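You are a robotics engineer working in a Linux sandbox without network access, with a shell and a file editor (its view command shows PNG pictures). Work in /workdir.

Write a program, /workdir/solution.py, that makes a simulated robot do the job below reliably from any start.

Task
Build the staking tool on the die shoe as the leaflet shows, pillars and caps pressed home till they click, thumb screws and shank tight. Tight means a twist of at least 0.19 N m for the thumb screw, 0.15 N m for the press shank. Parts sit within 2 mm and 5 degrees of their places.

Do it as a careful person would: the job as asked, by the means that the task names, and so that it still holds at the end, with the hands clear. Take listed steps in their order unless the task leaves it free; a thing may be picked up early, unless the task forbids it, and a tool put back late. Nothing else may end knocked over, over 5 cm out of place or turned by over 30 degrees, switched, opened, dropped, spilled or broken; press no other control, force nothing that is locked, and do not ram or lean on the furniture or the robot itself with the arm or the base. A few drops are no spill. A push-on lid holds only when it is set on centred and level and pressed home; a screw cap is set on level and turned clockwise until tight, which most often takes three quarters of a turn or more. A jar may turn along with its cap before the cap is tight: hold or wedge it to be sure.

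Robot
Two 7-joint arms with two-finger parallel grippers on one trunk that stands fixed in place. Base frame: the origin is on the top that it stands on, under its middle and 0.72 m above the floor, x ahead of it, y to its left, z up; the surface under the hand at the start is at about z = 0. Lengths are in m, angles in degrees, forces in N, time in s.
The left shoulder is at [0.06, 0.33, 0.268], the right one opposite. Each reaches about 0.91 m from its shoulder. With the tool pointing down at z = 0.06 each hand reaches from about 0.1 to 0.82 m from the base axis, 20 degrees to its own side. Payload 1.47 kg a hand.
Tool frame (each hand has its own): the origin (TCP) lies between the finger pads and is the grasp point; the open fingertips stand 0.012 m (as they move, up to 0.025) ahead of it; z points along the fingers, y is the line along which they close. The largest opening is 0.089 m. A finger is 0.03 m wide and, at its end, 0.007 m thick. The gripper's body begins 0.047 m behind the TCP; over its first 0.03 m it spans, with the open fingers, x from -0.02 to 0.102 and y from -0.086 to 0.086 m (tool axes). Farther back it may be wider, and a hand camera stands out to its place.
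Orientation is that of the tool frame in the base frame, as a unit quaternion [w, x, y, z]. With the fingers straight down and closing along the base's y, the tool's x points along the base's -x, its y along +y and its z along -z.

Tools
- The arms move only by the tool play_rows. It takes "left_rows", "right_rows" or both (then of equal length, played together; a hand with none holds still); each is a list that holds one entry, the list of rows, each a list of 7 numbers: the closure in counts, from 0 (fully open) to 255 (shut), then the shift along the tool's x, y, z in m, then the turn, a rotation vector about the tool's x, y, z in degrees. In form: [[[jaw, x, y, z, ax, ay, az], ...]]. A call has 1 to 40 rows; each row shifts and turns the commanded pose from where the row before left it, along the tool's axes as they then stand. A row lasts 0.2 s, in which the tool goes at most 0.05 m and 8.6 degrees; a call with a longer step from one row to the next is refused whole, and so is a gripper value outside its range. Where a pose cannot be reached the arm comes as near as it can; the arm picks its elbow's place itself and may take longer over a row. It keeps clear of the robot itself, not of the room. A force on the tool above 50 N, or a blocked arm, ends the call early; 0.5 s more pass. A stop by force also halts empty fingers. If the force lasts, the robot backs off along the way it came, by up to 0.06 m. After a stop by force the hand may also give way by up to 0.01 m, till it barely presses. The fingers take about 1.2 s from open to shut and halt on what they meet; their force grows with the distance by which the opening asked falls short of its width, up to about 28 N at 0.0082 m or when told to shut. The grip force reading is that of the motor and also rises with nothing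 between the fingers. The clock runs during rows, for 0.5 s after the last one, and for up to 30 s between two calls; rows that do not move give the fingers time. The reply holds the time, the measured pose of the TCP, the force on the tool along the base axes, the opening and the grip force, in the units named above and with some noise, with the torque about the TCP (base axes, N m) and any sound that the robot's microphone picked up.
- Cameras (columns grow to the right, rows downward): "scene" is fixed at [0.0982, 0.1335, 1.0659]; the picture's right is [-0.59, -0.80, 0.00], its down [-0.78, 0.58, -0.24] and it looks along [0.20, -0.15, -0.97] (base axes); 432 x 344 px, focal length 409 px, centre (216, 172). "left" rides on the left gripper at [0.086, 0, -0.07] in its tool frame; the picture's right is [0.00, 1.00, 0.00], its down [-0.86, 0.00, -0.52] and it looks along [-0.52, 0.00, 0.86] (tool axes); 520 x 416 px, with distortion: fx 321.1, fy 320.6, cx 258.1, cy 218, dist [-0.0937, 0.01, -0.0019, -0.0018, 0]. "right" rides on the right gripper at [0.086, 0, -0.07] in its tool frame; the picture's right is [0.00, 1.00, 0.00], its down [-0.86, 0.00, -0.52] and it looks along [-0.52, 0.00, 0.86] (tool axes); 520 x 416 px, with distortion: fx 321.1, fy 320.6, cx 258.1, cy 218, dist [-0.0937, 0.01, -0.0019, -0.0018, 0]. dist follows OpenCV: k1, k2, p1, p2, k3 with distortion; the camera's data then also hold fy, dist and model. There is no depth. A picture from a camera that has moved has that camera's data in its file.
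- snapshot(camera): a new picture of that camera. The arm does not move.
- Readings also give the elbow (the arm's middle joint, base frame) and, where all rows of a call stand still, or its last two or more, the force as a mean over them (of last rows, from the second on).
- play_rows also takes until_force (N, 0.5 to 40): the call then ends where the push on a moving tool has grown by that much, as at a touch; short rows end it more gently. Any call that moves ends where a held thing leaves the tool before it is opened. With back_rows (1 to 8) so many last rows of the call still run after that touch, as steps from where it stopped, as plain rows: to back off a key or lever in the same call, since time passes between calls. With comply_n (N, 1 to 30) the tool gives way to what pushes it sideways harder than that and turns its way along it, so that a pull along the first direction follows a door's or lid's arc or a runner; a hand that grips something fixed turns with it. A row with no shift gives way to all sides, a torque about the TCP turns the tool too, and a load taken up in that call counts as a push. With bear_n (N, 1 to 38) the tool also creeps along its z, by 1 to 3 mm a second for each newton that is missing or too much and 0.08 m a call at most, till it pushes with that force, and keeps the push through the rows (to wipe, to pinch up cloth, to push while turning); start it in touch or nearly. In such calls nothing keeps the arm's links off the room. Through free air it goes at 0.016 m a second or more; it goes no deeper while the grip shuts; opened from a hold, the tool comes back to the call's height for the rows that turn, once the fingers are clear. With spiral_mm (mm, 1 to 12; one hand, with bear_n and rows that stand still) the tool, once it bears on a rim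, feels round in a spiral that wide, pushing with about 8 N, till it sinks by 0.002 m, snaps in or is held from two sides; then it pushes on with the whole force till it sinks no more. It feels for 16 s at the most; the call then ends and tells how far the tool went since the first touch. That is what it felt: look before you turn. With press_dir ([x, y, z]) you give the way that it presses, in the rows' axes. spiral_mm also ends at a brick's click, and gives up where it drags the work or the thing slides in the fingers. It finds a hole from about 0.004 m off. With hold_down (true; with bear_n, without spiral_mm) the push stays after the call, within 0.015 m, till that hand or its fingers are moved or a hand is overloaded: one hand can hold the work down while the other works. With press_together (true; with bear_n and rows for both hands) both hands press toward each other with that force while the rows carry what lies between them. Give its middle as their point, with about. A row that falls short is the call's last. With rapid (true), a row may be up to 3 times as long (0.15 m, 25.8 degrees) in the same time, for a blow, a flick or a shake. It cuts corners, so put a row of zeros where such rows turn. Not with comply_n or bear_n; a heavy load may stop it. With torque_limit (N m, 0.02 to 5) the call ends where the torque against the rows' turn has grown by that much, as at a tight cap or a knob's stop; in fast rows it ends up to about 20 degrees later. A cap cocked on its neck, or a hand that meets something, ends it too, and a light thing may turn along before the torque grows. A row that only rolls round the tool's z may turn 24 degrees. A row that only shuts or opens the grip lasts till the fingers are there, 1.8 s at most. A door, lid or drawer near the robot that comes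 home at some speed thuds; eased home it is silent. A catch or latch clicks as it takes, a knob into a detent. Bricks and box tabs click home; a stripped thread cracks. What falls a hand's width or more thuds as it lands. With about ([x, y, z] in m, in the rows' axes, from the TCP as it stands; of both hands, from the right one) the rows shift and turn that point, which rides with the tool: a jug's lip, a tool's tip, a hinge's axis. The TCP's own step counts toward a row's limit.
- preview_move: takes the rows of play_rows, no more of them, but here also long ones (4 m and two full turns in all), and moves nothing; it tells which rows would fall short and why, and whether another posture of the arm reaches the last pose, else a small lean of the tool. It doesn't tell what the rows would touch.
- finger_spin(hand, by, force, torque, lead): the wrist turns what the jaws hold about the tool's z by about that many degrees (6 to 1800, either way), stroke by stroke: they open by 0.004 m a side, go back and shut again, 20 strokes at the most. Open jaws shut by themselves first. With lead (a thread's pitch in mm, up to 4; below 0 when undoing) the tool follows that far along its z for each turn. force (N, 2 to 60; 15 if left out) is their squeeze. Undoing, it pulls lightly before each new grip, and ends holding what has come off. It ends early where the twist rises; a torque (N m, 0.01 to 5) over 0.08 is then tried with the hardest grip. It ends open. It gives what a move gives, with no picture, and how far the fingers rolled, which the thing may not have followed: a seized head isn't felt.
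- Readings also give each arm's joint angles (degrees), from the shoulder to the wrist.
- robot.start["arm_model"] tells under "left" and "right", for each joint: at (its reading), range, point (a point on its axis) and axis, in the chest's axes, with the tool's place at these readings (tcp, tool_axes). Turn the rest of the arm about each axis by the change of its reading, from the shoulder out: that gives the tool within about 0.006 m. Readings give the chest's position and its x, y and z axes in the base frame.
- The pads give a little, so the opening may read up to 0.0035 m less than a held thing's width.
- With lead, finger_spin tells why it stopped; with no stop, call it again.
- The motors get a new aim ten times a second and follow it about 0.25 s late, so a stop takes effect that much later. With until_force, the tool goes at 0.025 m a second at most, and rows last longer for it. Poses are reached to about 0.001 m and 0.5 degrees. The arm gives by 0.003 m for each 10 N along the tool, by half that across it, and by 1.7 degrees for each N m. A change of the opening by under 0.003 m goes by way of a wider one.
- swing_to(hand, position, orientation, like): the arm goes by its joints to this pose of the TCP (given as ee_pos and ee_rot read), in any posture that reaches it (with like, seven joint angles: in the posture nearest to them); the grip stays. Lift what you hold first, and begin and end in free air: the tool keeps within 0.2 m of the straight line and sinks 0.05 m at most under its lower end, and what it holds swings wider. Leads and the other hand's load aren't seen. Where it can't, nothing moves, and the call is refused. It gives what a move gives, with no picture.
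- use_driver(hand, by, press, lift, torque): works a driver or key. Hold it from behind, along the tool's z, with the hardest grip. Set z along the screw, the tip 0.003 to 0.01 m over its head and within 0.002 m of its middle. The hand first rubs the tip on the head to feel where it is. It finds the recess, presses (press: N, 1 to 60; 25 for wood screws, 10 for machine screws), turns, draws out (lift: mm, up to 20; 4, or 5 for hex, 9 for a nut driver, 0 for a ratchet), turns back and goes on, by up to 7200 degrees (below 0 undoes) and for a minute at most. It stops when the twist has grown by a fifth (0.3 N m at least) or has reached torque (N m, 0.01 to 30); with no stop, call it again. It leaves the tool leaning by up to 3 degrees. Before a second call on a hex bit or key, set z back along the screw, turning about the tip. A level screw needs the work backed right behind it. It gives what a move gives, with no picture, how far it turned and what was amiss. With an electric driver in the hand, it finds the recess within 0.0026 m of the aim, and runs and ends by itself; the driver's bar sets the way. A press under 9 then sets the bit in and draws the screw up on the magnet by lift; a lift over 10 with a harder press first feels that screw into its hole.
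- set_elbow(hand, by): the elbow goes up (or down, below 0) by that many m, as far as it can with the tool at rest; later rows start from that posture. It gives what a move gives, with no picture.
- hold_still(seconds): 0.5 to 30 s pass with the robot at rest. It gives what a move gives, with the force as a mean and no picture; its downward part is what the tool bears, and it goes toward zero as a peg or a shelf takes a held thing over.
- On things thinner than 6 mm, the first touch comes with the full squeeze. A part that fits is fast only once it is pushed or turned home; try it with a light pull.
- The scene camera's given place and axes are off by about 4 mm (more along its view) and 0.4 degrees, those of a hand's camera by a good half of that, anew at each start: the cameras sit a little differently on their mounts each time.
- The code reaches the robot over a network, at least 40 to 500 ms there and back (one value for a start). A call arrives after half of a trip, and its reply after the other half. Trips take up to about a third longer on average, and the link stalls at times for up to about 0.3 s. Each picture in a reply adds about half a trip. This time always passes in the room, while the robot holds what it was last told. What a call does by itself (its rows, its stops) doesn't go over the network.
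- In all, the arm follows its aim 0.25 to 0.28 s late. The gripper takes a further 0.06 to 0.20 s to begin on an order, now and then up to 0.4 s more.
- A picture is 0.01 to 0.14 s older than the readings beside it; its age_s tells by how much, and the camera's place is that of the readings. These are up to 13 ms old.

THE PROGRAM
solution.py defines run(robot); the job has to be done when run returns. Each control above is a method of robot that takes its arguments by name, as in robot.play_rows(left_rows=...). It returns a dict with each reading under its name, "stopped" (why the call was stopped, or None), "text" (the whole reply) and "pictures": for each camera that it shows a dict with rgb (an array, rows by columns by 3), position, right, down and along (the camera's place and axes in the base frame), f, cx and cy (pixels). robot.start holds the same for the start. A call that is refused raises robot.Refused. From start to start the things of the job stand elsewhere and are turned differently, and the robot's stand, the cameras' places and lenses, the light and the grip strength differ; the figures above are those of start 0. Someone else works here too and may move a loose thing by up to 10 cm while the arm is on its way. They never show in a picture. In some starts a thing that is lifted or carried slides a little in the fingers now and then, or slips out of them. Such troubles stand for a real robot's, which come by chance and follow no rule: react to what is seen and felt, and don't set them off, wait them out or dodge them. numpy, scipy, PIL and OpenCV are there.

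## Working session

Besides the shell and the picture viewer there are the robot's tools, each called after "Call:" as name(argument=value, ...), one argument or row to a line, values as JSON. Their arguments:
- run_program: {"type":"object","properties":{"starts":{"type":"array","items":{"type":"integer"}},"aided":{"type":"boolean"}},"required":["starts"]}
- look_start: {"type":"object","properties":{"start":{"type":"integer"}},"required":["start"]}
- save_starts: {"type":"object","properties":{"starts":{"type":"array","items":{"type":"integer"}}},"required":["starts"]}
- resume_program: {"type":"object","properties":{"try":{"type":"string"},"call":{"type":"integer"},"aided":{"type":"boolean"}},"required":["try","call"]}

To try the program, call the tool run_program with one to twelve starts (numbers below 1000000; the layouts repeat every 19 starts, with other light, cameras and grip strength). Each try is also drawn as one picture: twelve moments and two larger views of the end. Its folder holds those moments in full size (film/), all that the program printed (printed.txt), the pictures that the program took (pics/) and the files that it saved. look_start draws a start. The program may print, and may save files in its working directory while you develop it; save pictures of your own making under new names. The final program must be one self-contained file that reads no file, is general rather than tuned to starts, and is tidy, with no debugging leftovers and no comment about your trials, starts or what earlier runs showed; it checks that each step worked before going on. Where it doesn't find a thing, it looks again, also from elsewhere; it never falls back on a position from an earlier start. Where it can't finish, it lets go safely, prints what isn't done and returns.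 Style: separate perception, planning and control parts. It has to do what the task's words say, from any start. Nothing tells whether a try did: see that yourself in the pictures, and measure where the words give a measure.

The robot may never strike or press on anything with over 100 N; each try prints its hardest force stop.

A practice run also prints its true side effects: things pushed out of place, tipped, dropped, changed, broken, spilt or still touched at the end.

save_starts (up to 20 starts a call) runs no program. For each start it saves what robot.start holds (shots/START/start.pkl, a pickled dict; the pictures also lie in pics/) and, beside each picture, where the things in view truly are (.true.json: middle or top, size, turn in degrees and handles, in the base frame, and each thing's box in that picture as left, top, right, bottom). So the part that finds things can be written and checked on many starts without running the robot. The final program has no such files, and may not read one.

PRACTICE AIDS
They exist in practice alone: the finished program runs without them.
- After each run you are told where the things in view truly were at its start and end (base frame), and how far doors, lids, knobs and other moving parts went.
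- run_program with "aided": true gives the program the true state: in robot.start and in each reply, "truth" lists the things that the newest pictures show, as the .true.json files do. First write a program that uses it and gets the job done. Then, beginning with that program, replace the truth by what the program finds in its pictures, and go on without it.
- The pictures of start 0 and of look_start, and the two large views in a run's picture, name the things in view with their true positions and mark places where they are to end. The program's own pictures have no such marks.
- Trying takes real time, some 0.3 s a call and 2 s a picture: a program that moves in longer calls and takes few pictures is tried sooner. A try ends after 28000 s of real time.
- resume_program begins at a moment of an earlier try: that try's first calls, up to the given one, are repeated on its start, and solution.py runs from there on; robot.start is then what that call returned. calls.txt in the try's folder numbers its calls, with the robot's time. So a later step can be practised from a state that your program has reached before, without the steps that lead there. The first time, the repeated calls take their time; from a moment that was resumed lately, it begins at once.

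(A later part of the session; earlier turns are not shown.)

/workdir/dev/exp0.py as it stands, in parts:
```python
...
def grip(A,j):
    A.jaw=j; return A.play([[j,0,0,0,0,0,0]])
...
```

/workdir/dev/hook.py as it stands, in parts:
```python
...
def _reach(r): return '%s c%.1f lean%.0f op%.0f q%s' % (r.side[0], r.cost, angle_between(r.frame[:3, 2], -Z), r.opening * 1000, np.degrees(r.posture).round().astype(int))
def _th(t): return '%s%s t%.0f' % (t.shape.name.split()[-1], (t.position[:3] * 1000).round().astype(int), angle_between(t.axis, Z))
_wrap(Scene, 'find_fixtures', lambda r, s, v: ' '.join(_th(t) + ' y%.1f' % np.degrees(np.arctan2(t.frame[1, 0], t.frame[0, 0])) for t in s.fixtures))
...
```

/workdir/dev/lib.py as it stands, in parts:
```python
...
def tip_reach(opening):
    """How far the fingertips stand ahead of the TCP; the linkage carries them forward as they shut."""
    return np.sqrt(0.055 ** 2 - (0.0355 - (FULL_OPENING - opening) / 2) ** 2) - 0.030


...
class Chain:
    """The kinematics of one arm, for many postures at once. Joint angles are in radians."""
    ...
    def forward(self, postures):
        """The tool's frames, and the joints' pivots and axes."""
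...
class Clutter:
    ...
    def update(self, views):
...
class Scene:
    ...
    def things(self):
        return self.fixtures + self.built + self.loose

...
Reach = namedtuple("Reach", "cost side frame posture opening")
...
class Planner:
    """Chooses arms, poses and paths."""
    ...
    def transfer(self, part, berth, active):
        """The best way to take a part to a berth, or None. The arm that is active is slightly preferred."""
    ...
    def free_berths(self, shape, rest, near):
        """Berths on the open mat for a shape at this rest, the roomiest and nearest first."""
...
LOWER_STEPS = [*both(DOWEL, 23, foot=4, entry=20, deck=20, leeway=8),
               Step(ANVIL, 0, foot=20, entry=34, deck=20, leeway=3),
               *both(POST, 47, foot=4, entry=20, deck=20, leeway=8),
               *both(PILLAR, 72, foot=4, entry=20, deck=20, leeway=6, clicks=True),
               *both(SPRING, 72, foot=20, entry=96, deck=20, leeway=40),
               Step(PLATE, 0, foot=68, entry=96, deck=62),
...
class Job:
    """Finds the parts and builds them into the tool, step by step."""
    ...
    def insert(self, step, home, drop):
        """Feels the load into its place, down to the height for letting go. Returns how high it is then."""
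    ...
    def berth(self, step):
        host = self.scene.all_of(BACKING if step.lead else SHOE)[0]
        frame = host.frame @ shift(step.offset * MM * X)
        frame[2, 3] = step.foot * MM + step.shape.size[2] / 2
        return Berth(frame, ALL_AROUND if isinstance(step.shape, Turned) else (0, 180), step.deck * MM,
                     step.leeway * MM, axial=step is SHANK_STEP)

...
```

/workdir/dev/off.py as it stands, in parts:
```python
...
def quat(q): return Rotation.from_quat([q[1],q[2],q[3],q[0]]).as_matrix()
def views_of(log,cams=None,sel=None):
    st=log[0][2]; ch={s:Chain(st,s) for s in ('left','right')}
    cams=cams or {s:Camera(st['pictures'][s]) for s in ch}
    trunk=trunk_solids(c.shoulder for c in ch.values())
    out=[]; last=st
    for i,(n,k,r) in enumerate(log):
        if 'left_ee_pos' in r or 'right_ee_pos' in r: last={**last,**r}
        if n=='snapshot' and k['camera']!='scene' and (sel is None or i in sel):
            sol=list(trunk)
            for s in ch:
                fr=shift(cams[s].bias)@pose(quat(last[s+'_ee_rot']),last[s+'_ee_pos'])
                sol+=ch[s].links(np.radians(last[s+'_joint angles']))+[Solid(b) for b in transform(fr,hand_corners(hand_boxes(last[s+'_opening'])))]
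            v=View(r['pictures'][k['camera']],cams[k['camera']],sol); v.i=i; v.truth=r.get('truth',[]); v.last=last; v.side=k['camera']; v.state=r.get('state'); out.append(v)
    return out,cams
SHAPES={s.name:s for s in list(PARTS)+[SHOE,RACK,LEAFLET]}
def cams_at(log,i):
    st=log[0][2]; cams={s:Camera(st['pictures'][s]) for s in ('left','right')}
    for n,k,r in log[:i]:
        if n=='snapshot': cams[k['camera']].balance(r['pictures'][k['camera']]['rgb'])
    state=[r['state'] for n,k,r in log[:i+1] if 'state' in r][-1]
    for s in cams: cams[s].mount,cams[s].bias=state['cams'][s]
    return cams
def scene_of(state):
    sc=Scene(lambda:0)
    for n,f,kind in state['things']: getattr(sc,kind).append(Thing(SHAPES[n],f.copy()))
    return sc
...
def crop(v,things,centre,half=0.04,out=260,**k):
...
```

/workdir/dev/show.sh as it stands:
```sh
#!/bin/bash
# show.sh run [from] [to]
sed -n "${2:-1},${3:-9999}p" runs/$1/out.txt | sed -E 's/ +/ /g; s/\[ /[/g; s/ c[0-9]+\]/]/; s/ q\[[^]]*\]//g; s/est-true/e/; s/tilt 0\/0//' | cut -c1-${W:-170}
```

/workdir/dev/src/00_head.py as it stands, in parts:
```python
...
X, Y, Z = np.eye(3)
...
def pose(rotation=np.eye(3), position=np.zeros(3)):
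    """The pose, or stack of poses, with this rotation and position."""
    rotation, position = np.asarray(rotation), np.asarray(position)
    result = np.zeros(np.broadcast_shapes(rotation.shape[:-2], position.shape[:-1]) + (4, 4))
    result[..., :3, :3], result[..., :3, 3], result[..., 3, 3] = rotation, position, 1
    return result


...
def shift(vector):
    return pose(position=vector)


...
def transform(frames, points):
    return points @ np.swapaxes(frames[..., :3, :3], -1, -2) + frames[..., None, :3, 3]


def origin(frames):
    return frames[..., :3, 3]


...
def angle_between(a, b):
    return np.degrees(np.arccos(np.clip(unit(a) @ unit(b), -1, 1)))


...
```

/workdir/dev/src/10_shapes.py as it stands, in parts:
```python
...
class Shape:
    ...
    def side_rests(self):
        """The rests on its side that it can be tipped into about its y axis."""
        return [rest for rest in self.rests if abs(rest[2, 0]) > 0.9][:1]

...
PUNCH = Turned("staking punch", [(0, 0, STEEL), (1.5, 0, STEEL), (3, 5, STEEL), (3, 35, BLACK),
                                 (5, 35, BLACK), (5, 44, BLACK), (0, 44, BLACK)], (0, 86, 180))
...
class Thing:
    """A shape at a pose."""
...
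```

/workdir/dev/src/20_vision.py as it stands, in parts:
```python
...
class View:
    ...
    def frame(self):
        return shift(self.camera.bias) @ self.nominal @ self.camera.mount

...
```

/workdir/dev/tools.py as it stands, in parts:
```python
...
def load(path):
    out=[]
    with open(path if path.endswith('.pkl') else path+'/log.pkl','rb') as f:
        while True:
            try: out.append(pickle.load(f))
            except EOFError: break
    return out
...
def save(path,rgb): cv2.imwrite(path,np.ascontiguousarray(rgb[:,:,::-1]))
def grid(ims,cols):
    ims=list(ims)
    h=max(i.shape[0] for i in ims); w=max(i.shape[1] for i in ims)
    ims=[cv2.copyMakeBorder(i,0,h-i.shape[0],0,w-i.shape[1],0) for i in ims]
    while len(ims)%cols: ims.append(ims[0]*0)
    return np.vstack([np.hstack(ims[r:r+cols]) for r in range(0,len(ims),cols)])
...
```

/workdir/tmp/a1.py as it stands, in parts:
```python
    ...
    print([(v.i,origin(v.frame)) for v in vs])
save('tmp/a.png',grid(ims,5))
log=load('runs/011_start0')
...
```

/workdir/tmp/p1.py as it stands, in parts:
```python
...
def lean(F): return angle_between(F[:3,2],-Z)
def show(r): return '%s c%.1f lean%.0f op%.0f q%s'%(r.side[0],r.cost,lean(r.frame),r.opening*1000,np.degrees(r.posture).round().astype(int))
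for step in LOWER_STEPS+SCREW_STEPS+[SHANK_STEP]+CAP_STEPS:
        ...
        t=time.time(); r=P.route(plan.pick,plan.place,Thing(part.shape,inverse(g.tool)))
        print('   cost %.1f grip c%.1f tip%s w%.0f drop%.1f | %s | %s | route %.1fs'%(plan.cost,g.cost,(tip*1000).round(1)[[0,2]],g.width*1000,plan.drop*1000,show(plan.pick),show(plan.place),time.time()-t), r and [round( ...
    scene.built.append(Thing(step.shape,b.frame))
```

View /workdir/runs/013_start0/film.png

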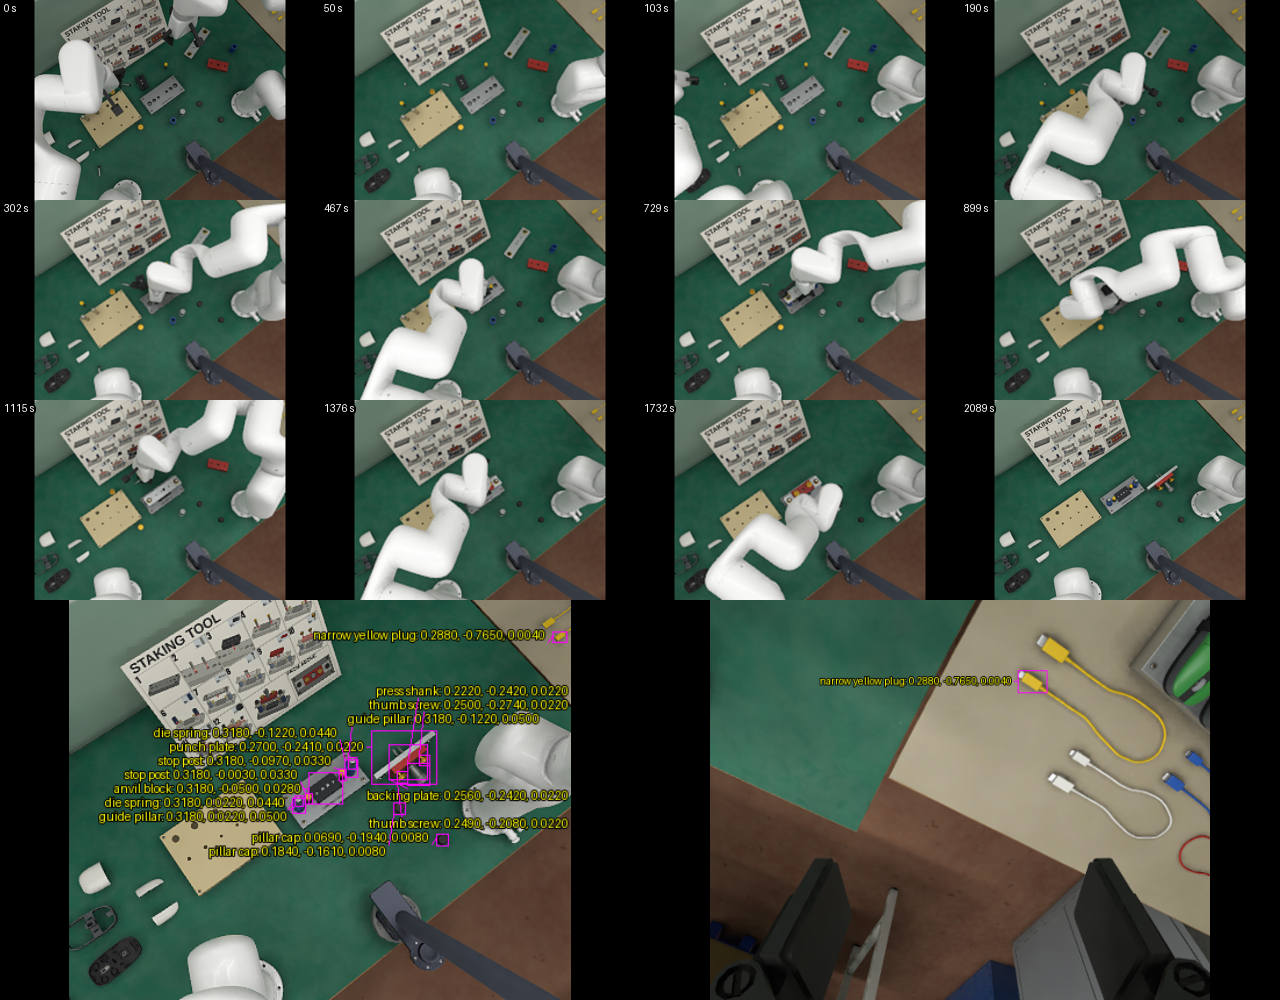

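```bash
cd /workdir; export OMP_NUM_THREADS=1 OPENBLAS_NUM_THREADS=1
cat > tmp/a4.py <<'E'
import sys,re; sys.path.insert(0,'/workdir/dev')
from off import *
rows=[]
def pts(ch,q):
    T,P,A=ch.forward(q); sp=np.vstack([P[[1,3,5]],transform(T,np.array([[0,0,-.26],[0,0,-.16],[0,0,-.06],[0,0,0]]))])
    return np.vstack([np.linspace(a,b,12,endpoint=False) for a,b in zip(sp,sp[1:])]),T
def feat(ch,side,q,qo):
    o='left' if side=='right' else 'right'
    p,T=pts(ch[side],q); po,_=pts(ch[o],qo); col=np.linspace(ch[o].shoulder*[1,1,0],ch[o].shoulder,12)
    cam=transform(T,np.array([[.09,0,-.08]]))
    d=lambda a,b:np.linalg.norm(a[:,None]-b[None],axis=2).min()
    return np.array([d(p[:25],col),d(p[24:49],col),d(p[48:],col),d(cam,col),d(p[:25],po[:13]),d(p[24:49],po[:13]),d(p[48:],po[:13])])*1000
for s in (0,1,2,5,17):
    log=load(f'runs/013_start{s}'); st=log[0][2]; ch={k:Chain(st,k) for k in ('left','right')}
    last=dict(st); ok=[]; hist={}
    for i,(n,k,r) in enumerate(log):
        last.update(r); hist[i]=dict(last)
        if n=='swing_to':
            sd=k['hand']; o='left' if sd=='right' else 'right'
            ok.append(feat(ch,sd,np.radians(last[sd+'_joint angles']),np.radians(last[o+'_joint angles'])))
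    ok=np.array(ok); print(s,'ok'); print(ok[np.argsort(ok.min(1))[:4]].round())
    for l in open(f'runs/013_start{s}/out.txt'):
        if 'REFUSED' in l:
            g=re.findall(r'\[([^]]*)\]',l); i=int(g[0].split()[0]); q=np.radians(np.array(g[2].split(),float))
            print('  ref',feat(ch,'right',q,np.radians(hist[i]['left_joint angles'])).round())
print(hist[i]['left_joint angles'],hist[i]['left_elbow'])
E
python tmp/a4.py
```

```text
0 ok
[[214. 191. 159. 119. 193. 191. 184.]
 [227. 214. 212. 148. 198. 198. 212.]
 [265. 215. 155. 192. 240. 214. 190.]
 [294. 217. 185. 162. 256. 210. 200.]]
  ref [282. 207. 176. 141. 244. 200. 191.]
  ref [289. 215. 183. 149. 251. 208. 198.]
  ref [245. 197. 183. 246. 183. 180. 183.]
1 ok
[[292. 218. 189. 152. 277. 217. 211.]
 [284. 205. 211. 157. 255. 180. 209.]
 [299. 217. 199. 171. 277. 214. 211.]
 [213. 193. 186. 195. 192. 191. 190.]]
  ref [201. 181. 180. 210. 180. 178. 180.]
  ref [212. 196. 194. 245. 181. 181. 194.]
  ref [210. 191. 184. 274. 182. 182. 188.]
  ref [240. 183. 182. 200. 213. 181. 182.]
  ref [265. 196. 232. 216. 236. 168. 231.]
2 ok
[[269. 174. 172. 128. 237. 164. 171.]
 [286. 195. 193. 130. 255. 186. 192.]
 [268. 180. 178. 150. 237. 172. 177.]
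 [338. 248. 246. 160. 311. 239. 245.]]
5 ok
[[305. 216. 215. 126. 277. 208. 214.]
 [304. 216. 215. 126. 276. 208. 214.]
 [294. 198. 194. 144. 257. 185. 191.]
 [358. 253. 201. 145. 314. 233. 211.]]
  ref [251. 175. 222. 312. 220. 153. 221.]
  ref [205. 154. 151. 239. 165. 151. 151.]
  ref [210. 154. 151. 240. 171. 151. 151.]
  ref [262. 207. 186. 276. 191. 186. 186.]
  ref [271. 207. 187. 276. 202. 187. 187.]
17 ok
[[300. 245. 243. 163. 271. 240. 242.]
 [329. 266. 264. 261. 302. 260. 264.]
 [327. 286. 285. 333. 302. 282. 284.]
 [540. 492. 491. 402. 519. 484. 489.]]
  ref [268. 184. 163. 253. 199. 160. 162.]
  ref [238. 187. 150. 250. 212. 187. 178.]
  ref [259. 199. 159. 265. 237. 199. 189.]
  ref [253. 176. 154. 239. 180. 154. 154.]
[-67.3, -14.4, 0.6, 112.1, 0.2, 82.3, -96.8] [0.0532, 0.3097, 0.5644]
```

```bash
cd /workdir; export OMP_NUM_THREADS=1 OPENBLAS_NUM_THREADS=1
dev/show.sh 013_start2 84 97
cat >> dev/off.py <<'E'
def replay(run,i):
    """scene, planner and readings as of the last snapshot at or before call i"""
    log=load(f'runs/{run}'); st=log[0][2]; last=dict(st)
    for n,k,r in log[:i+1]: last.update(r)
    sc=scene_of(last['state'])
    if 'clutter' in last['state']: sc.clutter.full=np.unpackbits(last['state']['clutter'])[:sc.clutter.full.size].reshape(sc.clutter.full.shape)>0
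    return log,sc,Planner({k:Chain(st,k) for k in ('left','right')},sc),last
def reach_of(last,side): return Reach(0,side,pose(quat(last[side+'_ee_rot']),last[side+'_ee_pos']),np.radians(last[side+'_joint angles']),last[side+'_opening'])
def th(t): return '%s%s t%.0f'%(t.shape.name.split()[-1],(t.position*1000).round().astype(int),angle_between(t.axis,Z))
def rshow(r): return r and '%s c%.1f lean%.0f op%.0f q%s'%(r.side[0],r.cost,angle_between(r.frame[:3,2],-Z),r.opening*1000,np.degrees(r.posture).round().astype(int))
def pshow(r): return r and 'cost %.1f grip c%.1f tip%s w%.0f drop%.1f | %s | %s'%(r.cost,r.grip.cost,(transform(r.grip.tool,tip_reach(r.grip.width)*Z[None])[0][[0,2]]*1000).round(1),r.grip.width*1000,r.drop*1000,rshow(r.pick),rshow(r.place))
E
cat > tmp/a5.py <<'E'
import sys; sys.path.insert(0,'/workdir/dev')
from off import *
class J: pass
log,sc,P,last=replay('013_start1',453); j=J(); j.scene=sc
print([th(t) for t in sc.things()])
part=[t for t in sc.loose if t.shape is PUNCH][0]
print(part.frame)
print(pshow(P.transfer(part,Job.berth(j,LOWER_STEPS[11]),'left')))
for b in P.free_berths(PUNCH,PUNCH.side_rests()[0],part.position): print(origin(b.frame),pshow(P.transfer(part,b,'left')))
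E
python tmp/a5.py
```

```text
Done: fit the guide pillar
[313 598s] settle spring m1.47 q0.92 d[0.1 -0.1 0.4] r0.5 e [0.3 -0.6 0.4] 
[313 598s] relocate spring[251 -337 24] t0 moved 0.3 e [0.2 -0.5 0. ] 
[313 598s] transfer cost 0.8 grip c0.1 tip[0. 10.2] drop-0.0 | l c0.3 lean0 op39 | l c0.4 lean0 op39
[318 608s] settle spring m-0.75 q-0.57 d[0.2 -0.1 0. ] r0.0 e [-50.6 12.4 0. ] 
Trouble with the die spring: it is no longer between the fingers
[324 621s] settle spring m1.41 q0.92 d[-0.1 -0.1 0.6] r0.6 e [0.1 -0.3 0.6] tilt 1/0
[324 621s] relocate spring[302 -349 24] t0 moved 52.5 e [0.2 -0.2 0. ] 
[332 641s] settle spring m1.65 q0.98 d[0.1 -0.1 0.3] r0.2 e [0.1 -0.6 0.3] 
[332 641s] relocate spring[302 -349 24] t0 moved 0.3 e [-0. -0.5 0. ] 
[332 641s] transfer cost 1.2 grip c0.1 tip[0. 10.2] drop-0.0 | l c0.5 lean0 op39 | l c0.4 lean0 op39
Trouble with the die spring: there is no clear way
[339 661s] settle spring m1.67 q0.99 d[0.2 -0.2 0.7] r0.2 e [0.1 -0.6 0.7] 
[339 661s] relocate spring[302 -349 24] t0 moved 0.2 e [-0.2 -0.4 0. ] 
['leaflet[560 120 133] t61', 'leaflet[605 957 133] t61', 'rack[367 450  10] t0', 'shoe[317 200  10] t0', 'pin[317 177  19] t0', 'pin[317 223  19] t0', 'block[317 200  28] t0', 'post[317 153  33] t0', 'post[317 247  33] t0', 'pillar[317 128  50] t0', 'pillar[317 272  50] t0', 'spring[317 128  44] t0', 'spring[317 272  44] t0', 'plate[317 200  74] t0', 'plate[379  35   8] t0', 'screw[376 253  20] t0', 'screw[429 234  20] t0', 'cap[214  71   8] t0', 'cap[153 185   8] t0', 'shank[489 397  13] t90', 'punch[451 149   4] t86']
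[[ 0.01 -0.99  0.15  0.45]
 [ 0.07  0.15  0.99  0.15]
 [-1.    0.    0.07  0.  ]
 [ 0.    0.    0.    1.  ]]
None
[ 0.28 -0.02  0.  ] None
[ 0.38 -0.1   0.  ] None
[ 0.46 -0.18  0.  ] None
```

```bash
cd /workdir; export OMP_NUM_THREADS=1 OPENBLAS_NUM_THREADS=1
cat > tmp/a6.py <<'E'
import sys; sys.path.insert(0,'/workdir/dev')
from off import *
ims=[]
for run,calls in (('013_start0',(103,200,262,424,460,732)),('013_start5',(465,548,680,435))):
    log=load('runs/'+run)
    for i in calls:
        cams=cams_at(log,i); v=views_of(log,cams,sel=[i])[0][0]
        T=shift(v.camera.bias)@reach_of(v.last,v.side).frame
        if v.state['load']: th_=Thing(SHAPES[v.state['load'][0]],T@v.state['load'][1]); c=th_.position; ts=[th_]
        else: c=origin(T@shift(0.02*Z)); ts=[]
        im=crop(v,ts,c,half=0.04,out=340); cv2.putText(im,str(i),(2,14),0,.5,(255,0,255)); ims.append(im)
save('tmp/a.png',grid(ims,5))
E
python tmp/a6.py
```

```text
(no output)
```

View /workdir/tmp/a.png

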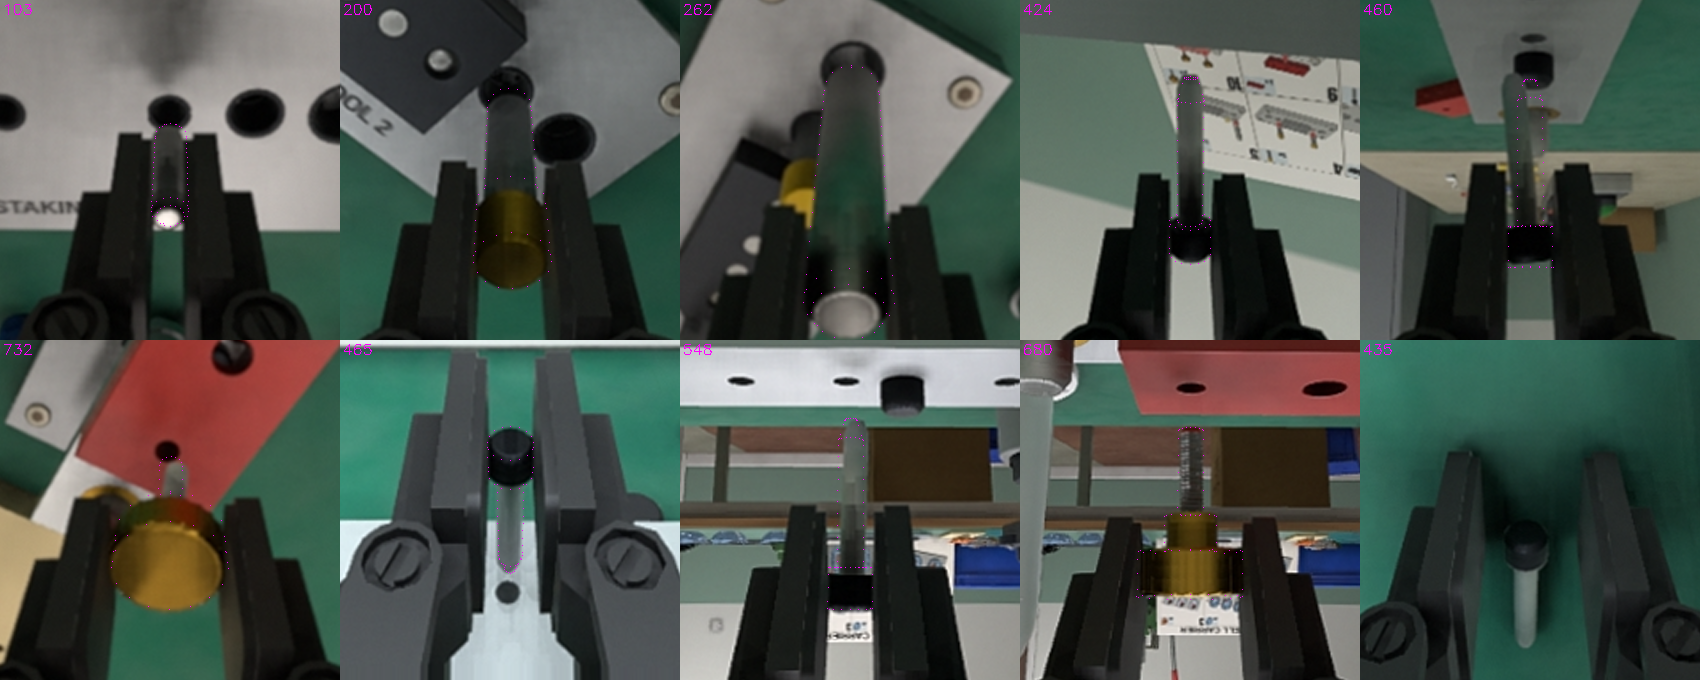

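```bash
cd /workdir; wc -l dev/src/*; cat dev/src/00_head.py; cat dev/src/25_scene.py
```

```text
    98 dev/src/00_head.py
   287 dev/src/10_shapes.py
   102 dev/src/15_body.py
   439 dev/src/20_vision.py
   145 dev/src/25_scene.py
   317 dev/src/30_plan.py
   152 dev/src/40_control.py
   433 dev/src/50_job.py
  1973 total
"""Builds the staking tool on the die shoe.

Perception fits models of the parts to the pictures of the two hand cameras. Planning picks
grasps, views and paths that keep the arms clear. Control carries them out under force guards.
The job runs through the leaflet's steps and checks each before the next.

Poses are 4x4 matrices in the base frame. Lengths are in metres and angles in degrees, but the
catalogue of shapes is written in millimetres.
"""
import functools
import itertools
import time
from collections import namedtuple
from dataclasses import dataclass

import cv2
import numpy as np
from scipy.spatial import ConvexHull, cKDTree
from scipy.spatial.transform import Rotation

cv2.setNumThreads(1)

# ==================================================================================================
# Geometry
# ==================================================================================================

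MM = 0.001
X, Y, Z = np.eye(3)


def unit(vectors):
    return vectors / np.maximum(np.linalg.norm(vectors, axis=-1, keepdims=True), 1e-12)


def pose(rotation=np.eye(3), position=np.zeros(3)):
    """The pose, or stack of poses, with this rotation and position."""
    rotation, position = np.asarray(rotation), np.asarray(position)
    result = np.zeros(np.broadcast_shapes(rotation.shape[:-2], position.shape[:-1]) + (4, 4))
    result[..., :3, :3], result[..., :3, 3], result[..., 3, 3] = rotation, position, 1
    return result


def turn(axis, degrees):
    return pose(Rotation.from_rotvec(np.multiply.outer(degrees, axis), degrees=True).as_matrix())


def shift(vector):
    return pose(position=vector)


def inverse(frame):
    return pose(frame[:3, :3].T, -frame[:3, :3].T @ frame[:3, 3])


def transform(frames, points):
    return points @ np.swapaxes(frames[..., :3, :3], -1, -2) + frames[..., None, :3, 3]


def origin(frames):
    return frames[..., :3, 3]


def nudge(frames, twists):
    """Shifts frames by twists[:3] and turns them about their origins by twists[3:] (radians)."""
    turns = Rotation.from_rotvec(twists[..., 3:].reshape(-1, 3)).as_matrix()
    turns = turns.reshape(twists.shape[:-1] + (3, 3))
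    return pose(turns @ frames[..., :3, :3], origin(frames) + twists[..., :3])


def twist_between(start, end):
    """The twist that nudges one frame onto another."""
    rotation = Rotation.from_matrix(end[:3, :3] @ start[:3, :3].T)
    return np.r_[origin(end) - origin(start), rotation.as_rotvec()]


def angle_between(a, b):
    return np.degrees(np.arccos(np.clip(unit(a) @ unit(b), -1, 1)))


def around(point, reach):
    """The square region of the table about a point, as its low and high corner."""
    return np.array([point[:2] - reach, point[:2] + reach])


def midpoints(length, spacing):
    """Evenly spread fractions of a length, about this far apart."""
    count = max(1, round(length / spacing))
    return (np.arange(count) + 0.5) / count


def box_corners(xs, ys, zs):
    return np.array(list(itertools.product(xs, ys, zs)), float)


def ring(radius, height, count=14):
    angles = np.linspace(0, 2 * np.pi, count, endpoint=False)
    return np.c_[radius * np.cos(angles), radius * np.sin(angles), np.full(count, height)]




# ==================================================================================================
# Perception: what is on the table
# ==================================================================================================

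TABLE = np.array([(0.02, -0.66), (0.68, 0.66)])
ROOM = np.array([(0.1, -1.1), (0.9, 1.1)])
HOLE_DEPTH = 16 * MM
CONVINCING = 0.3


class Clutter:
    """The cells above the table that are filled by things of no known shape."""

    LAYERS = np.arange(4, 64, 8) * MM

    def __init__(self):
        self.grid = Grid(TABLE, 4 * MM)
        self.full = np.zeros((len(self.LAYERS), *self.grid.size), bool)

    def update(self, views):
        mats = [AGREEMENT[MAT].take(view.codes[::2, ::2]) for view in views]
        bare = [np.float32(mat > 0.6) for mat in mats]
        strange = [cv2.erode(np.float32((mat < 0.3) & (view.expected == MAT)), None) for mat, view in zip(mats, views)]
        for full, height in zip(self.full, self.LAYERS):
            against, seen = self.grid.gather(views, bare, height)
            votes = self.grid.gather(views, strange, height)[0]
            full[:] = np.where(seen >= 2, (votes > 1.5) & (against < 0.3 * votes), full & (against < 0.5))

    def cloud(self):
        stacks = np.logical_and.accumulate(self.full)
        return np.vstack([self.grid.points(np.argwhere(full), height) for full, height in zip(stacks, self.LAYERS)])


class Scene:
    """The fixtures, the loose parts, the parts built into the tool, and the clutter among them."""

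    def __init__(self, keep_alive):
        self.keep_alive = keep_alive
        self.fixtures, self.loose, self.built = [], [], []
        self.phantoms = []
        self.clutter = Clutter()
        self.rng = np.random.default_rng(0)

    def things(self):
        return self.fixtures + self.built + self.loose

    def all_of(self, *shapes):
        return [thing for thing in self.things() if thing.shape in shapes]

    def draw(self, views, without=()):
        self.keep_alive()
        for view in views:
            view.draw([thing for thing in self.things() if thing not in without])

    def find_fixtures(self, views):
        """Looks for the leaflets, the rack and the die shoe."""
        self.fixtures = []
        for shape, region in ((LEAFLET, ROOM), (LEAFLET, ROOM), (RACK, TABLE), (SHOE, TABLE)):
            self.draw(views)
            fits = search(shape, views, [(region, 0)], shape.rests, ON_SURFACE, 1, self.rng)
            if fits and fits[0].quality > CONVINCING:
                self.fixtures.append(Thing(shape, fits[0].frame))

    def calibrate(self, views):
        """Settles the cameras' errors, together with the places of the flat things that they show."""
        marks = [thing for thing in self.things() if isinstance(thing.shape, Block) and thing.axis[2] > 0.99]
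        self.draw(views, without=marks)
        calibrate(marks, views, self.rng)
        for leaflet in self.all_of(LEAFLET):
            leaflet.frame = self.settle(leaflet, views, ON_SURFACE, 0.02).frame

    def take_stock(self, views, wanted, region):
        """Looks in the region for the wanted parts, a count for each shape, that aren't yet known."""
        self.draw(views)
        for shape, total in wanted.items():
            missing = total - len(self.all_of(shape))
            for fit in self._search(shape, views, region, missing) if missing > 0 else ():
                part = Thing(shape, fit.frame)
                others = self.built + self.loose + [thing for thing in self.phantoms if thing.shape is shape]
                if len(self.all_of(shape)) < total and not any(part.overlaps(other) for other in others):
                    self.loose.append(part)
                    for view in views:
                        view.add(part)

    def review(self, views):
        """Forgets the loose parts that these views show to be gone."""
        self.draw(views, without=self.loose)
        for part in list(self.loose):
            support, cover = evidence(part.shape, part.frame[None], views)
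            if cover > 0.8 and support < 0 and refine(part.shape, part.frame, views, ON_SURFACE).quality < 0.1:
                self.loose.remove(part)

    def update_clutter(self, views):
        self.draw(views)
        self.clutter.update(views)

    def relocate(self, part, views):
        """Finds a loose part anew in close views. Returns how far it has moved, or None if it is gone."""
        self.loose.remove(part)
        self.review(views)
        self.draw(views)
        fits = self._search(part.shape, views, around(part.position, 0.13), 1)
        askew = self.settle(Thing(part.shape, fits[0].frame if fits else part.frame), views, ANY_WAY, 4 * MM)
        if askew.quality > CONVINCING and askew.merit > (1.3 * fits[0].merit if fits else 0.4):
            fits = [askew]
        if not fits:
            self.phantoms.append(part)
            return None
        moved = np.linalg.norm(origin(fits[0].frame) - part.position)
        part.frame = fits[0].frame
        self.loose = [other for other in self.loose if not other.overlaps(part)] + [part]
        return moved

    def _search(self, shape, views, region, count):
        """Convincing fits on the table and on what stands in the region, with a bias for usual poses."""
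        self.keep_alive()
        surfaces = [(region, 0)]
        for base in self.fixtures + self.built:
            low, high = base.bounds()
            part = np.array([np.maximum(low[:2], region[0]), np.minimum(high[:2], region[1])])
            if type(base.shape) is Block and (part[1] - part[0] > 0.02).all():
                surfaces += [(part, high[2])] + [(part, high[2] - HOLE_DEPTH)] * (base in self.fixtures)
        fits = search(shape, views, surfaces, shape.rests, ON_SURFACE, count, self.rng)
        return sorted((fit for fit in fits if fit.quality > CONVINCING and fit.merit > 0.25),
                      key=lambda fit: -fit.merit * (0.85 if fit.frame[2, 2] < -0.9 else 1))

    def settle(self, thing, views, freedom, reach):
        """The best fit of a thing near where it is thought to be. It stays there unless that fits worse."""
        self.draw(views, without=[thing])
        start = climb(thing.shape, np.array([thing.frame] * 2), views, freedom, reach, self.rng)
        fits = [refine(thing.shape, frame, views, freedom, reach / 2) for frame in (thing.frame, *start)]
        return max(fits, key=lambda fit: fit.merit + 0.08 * (fit is fits[0]))


def slip_freedom(part, tool, opening):
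    """The ways in which a held part may have moved: it sags between the pads and swivels in them."""
    closing = tool[:3, 1]
    sag = unit(Z - closing * closing[2])
    pinch = transform(tool, (tip_reach(opening) - 6 * MM) * Z[None])[0]
    swivel = np.r_[np.cross(closing, part.position - pinch) / part.shape.radius, closing]
    slight = [np.r_[np.cross(closing, sag), 0, 0, 0], np.r_[closing, 0, 0, 0]]
    return np.column_stack([np.r_[sag, 0, 0, 0], 0.5 * swivel, *np.multiply(slight, 0.15), np.zeros((6, 2))])
```

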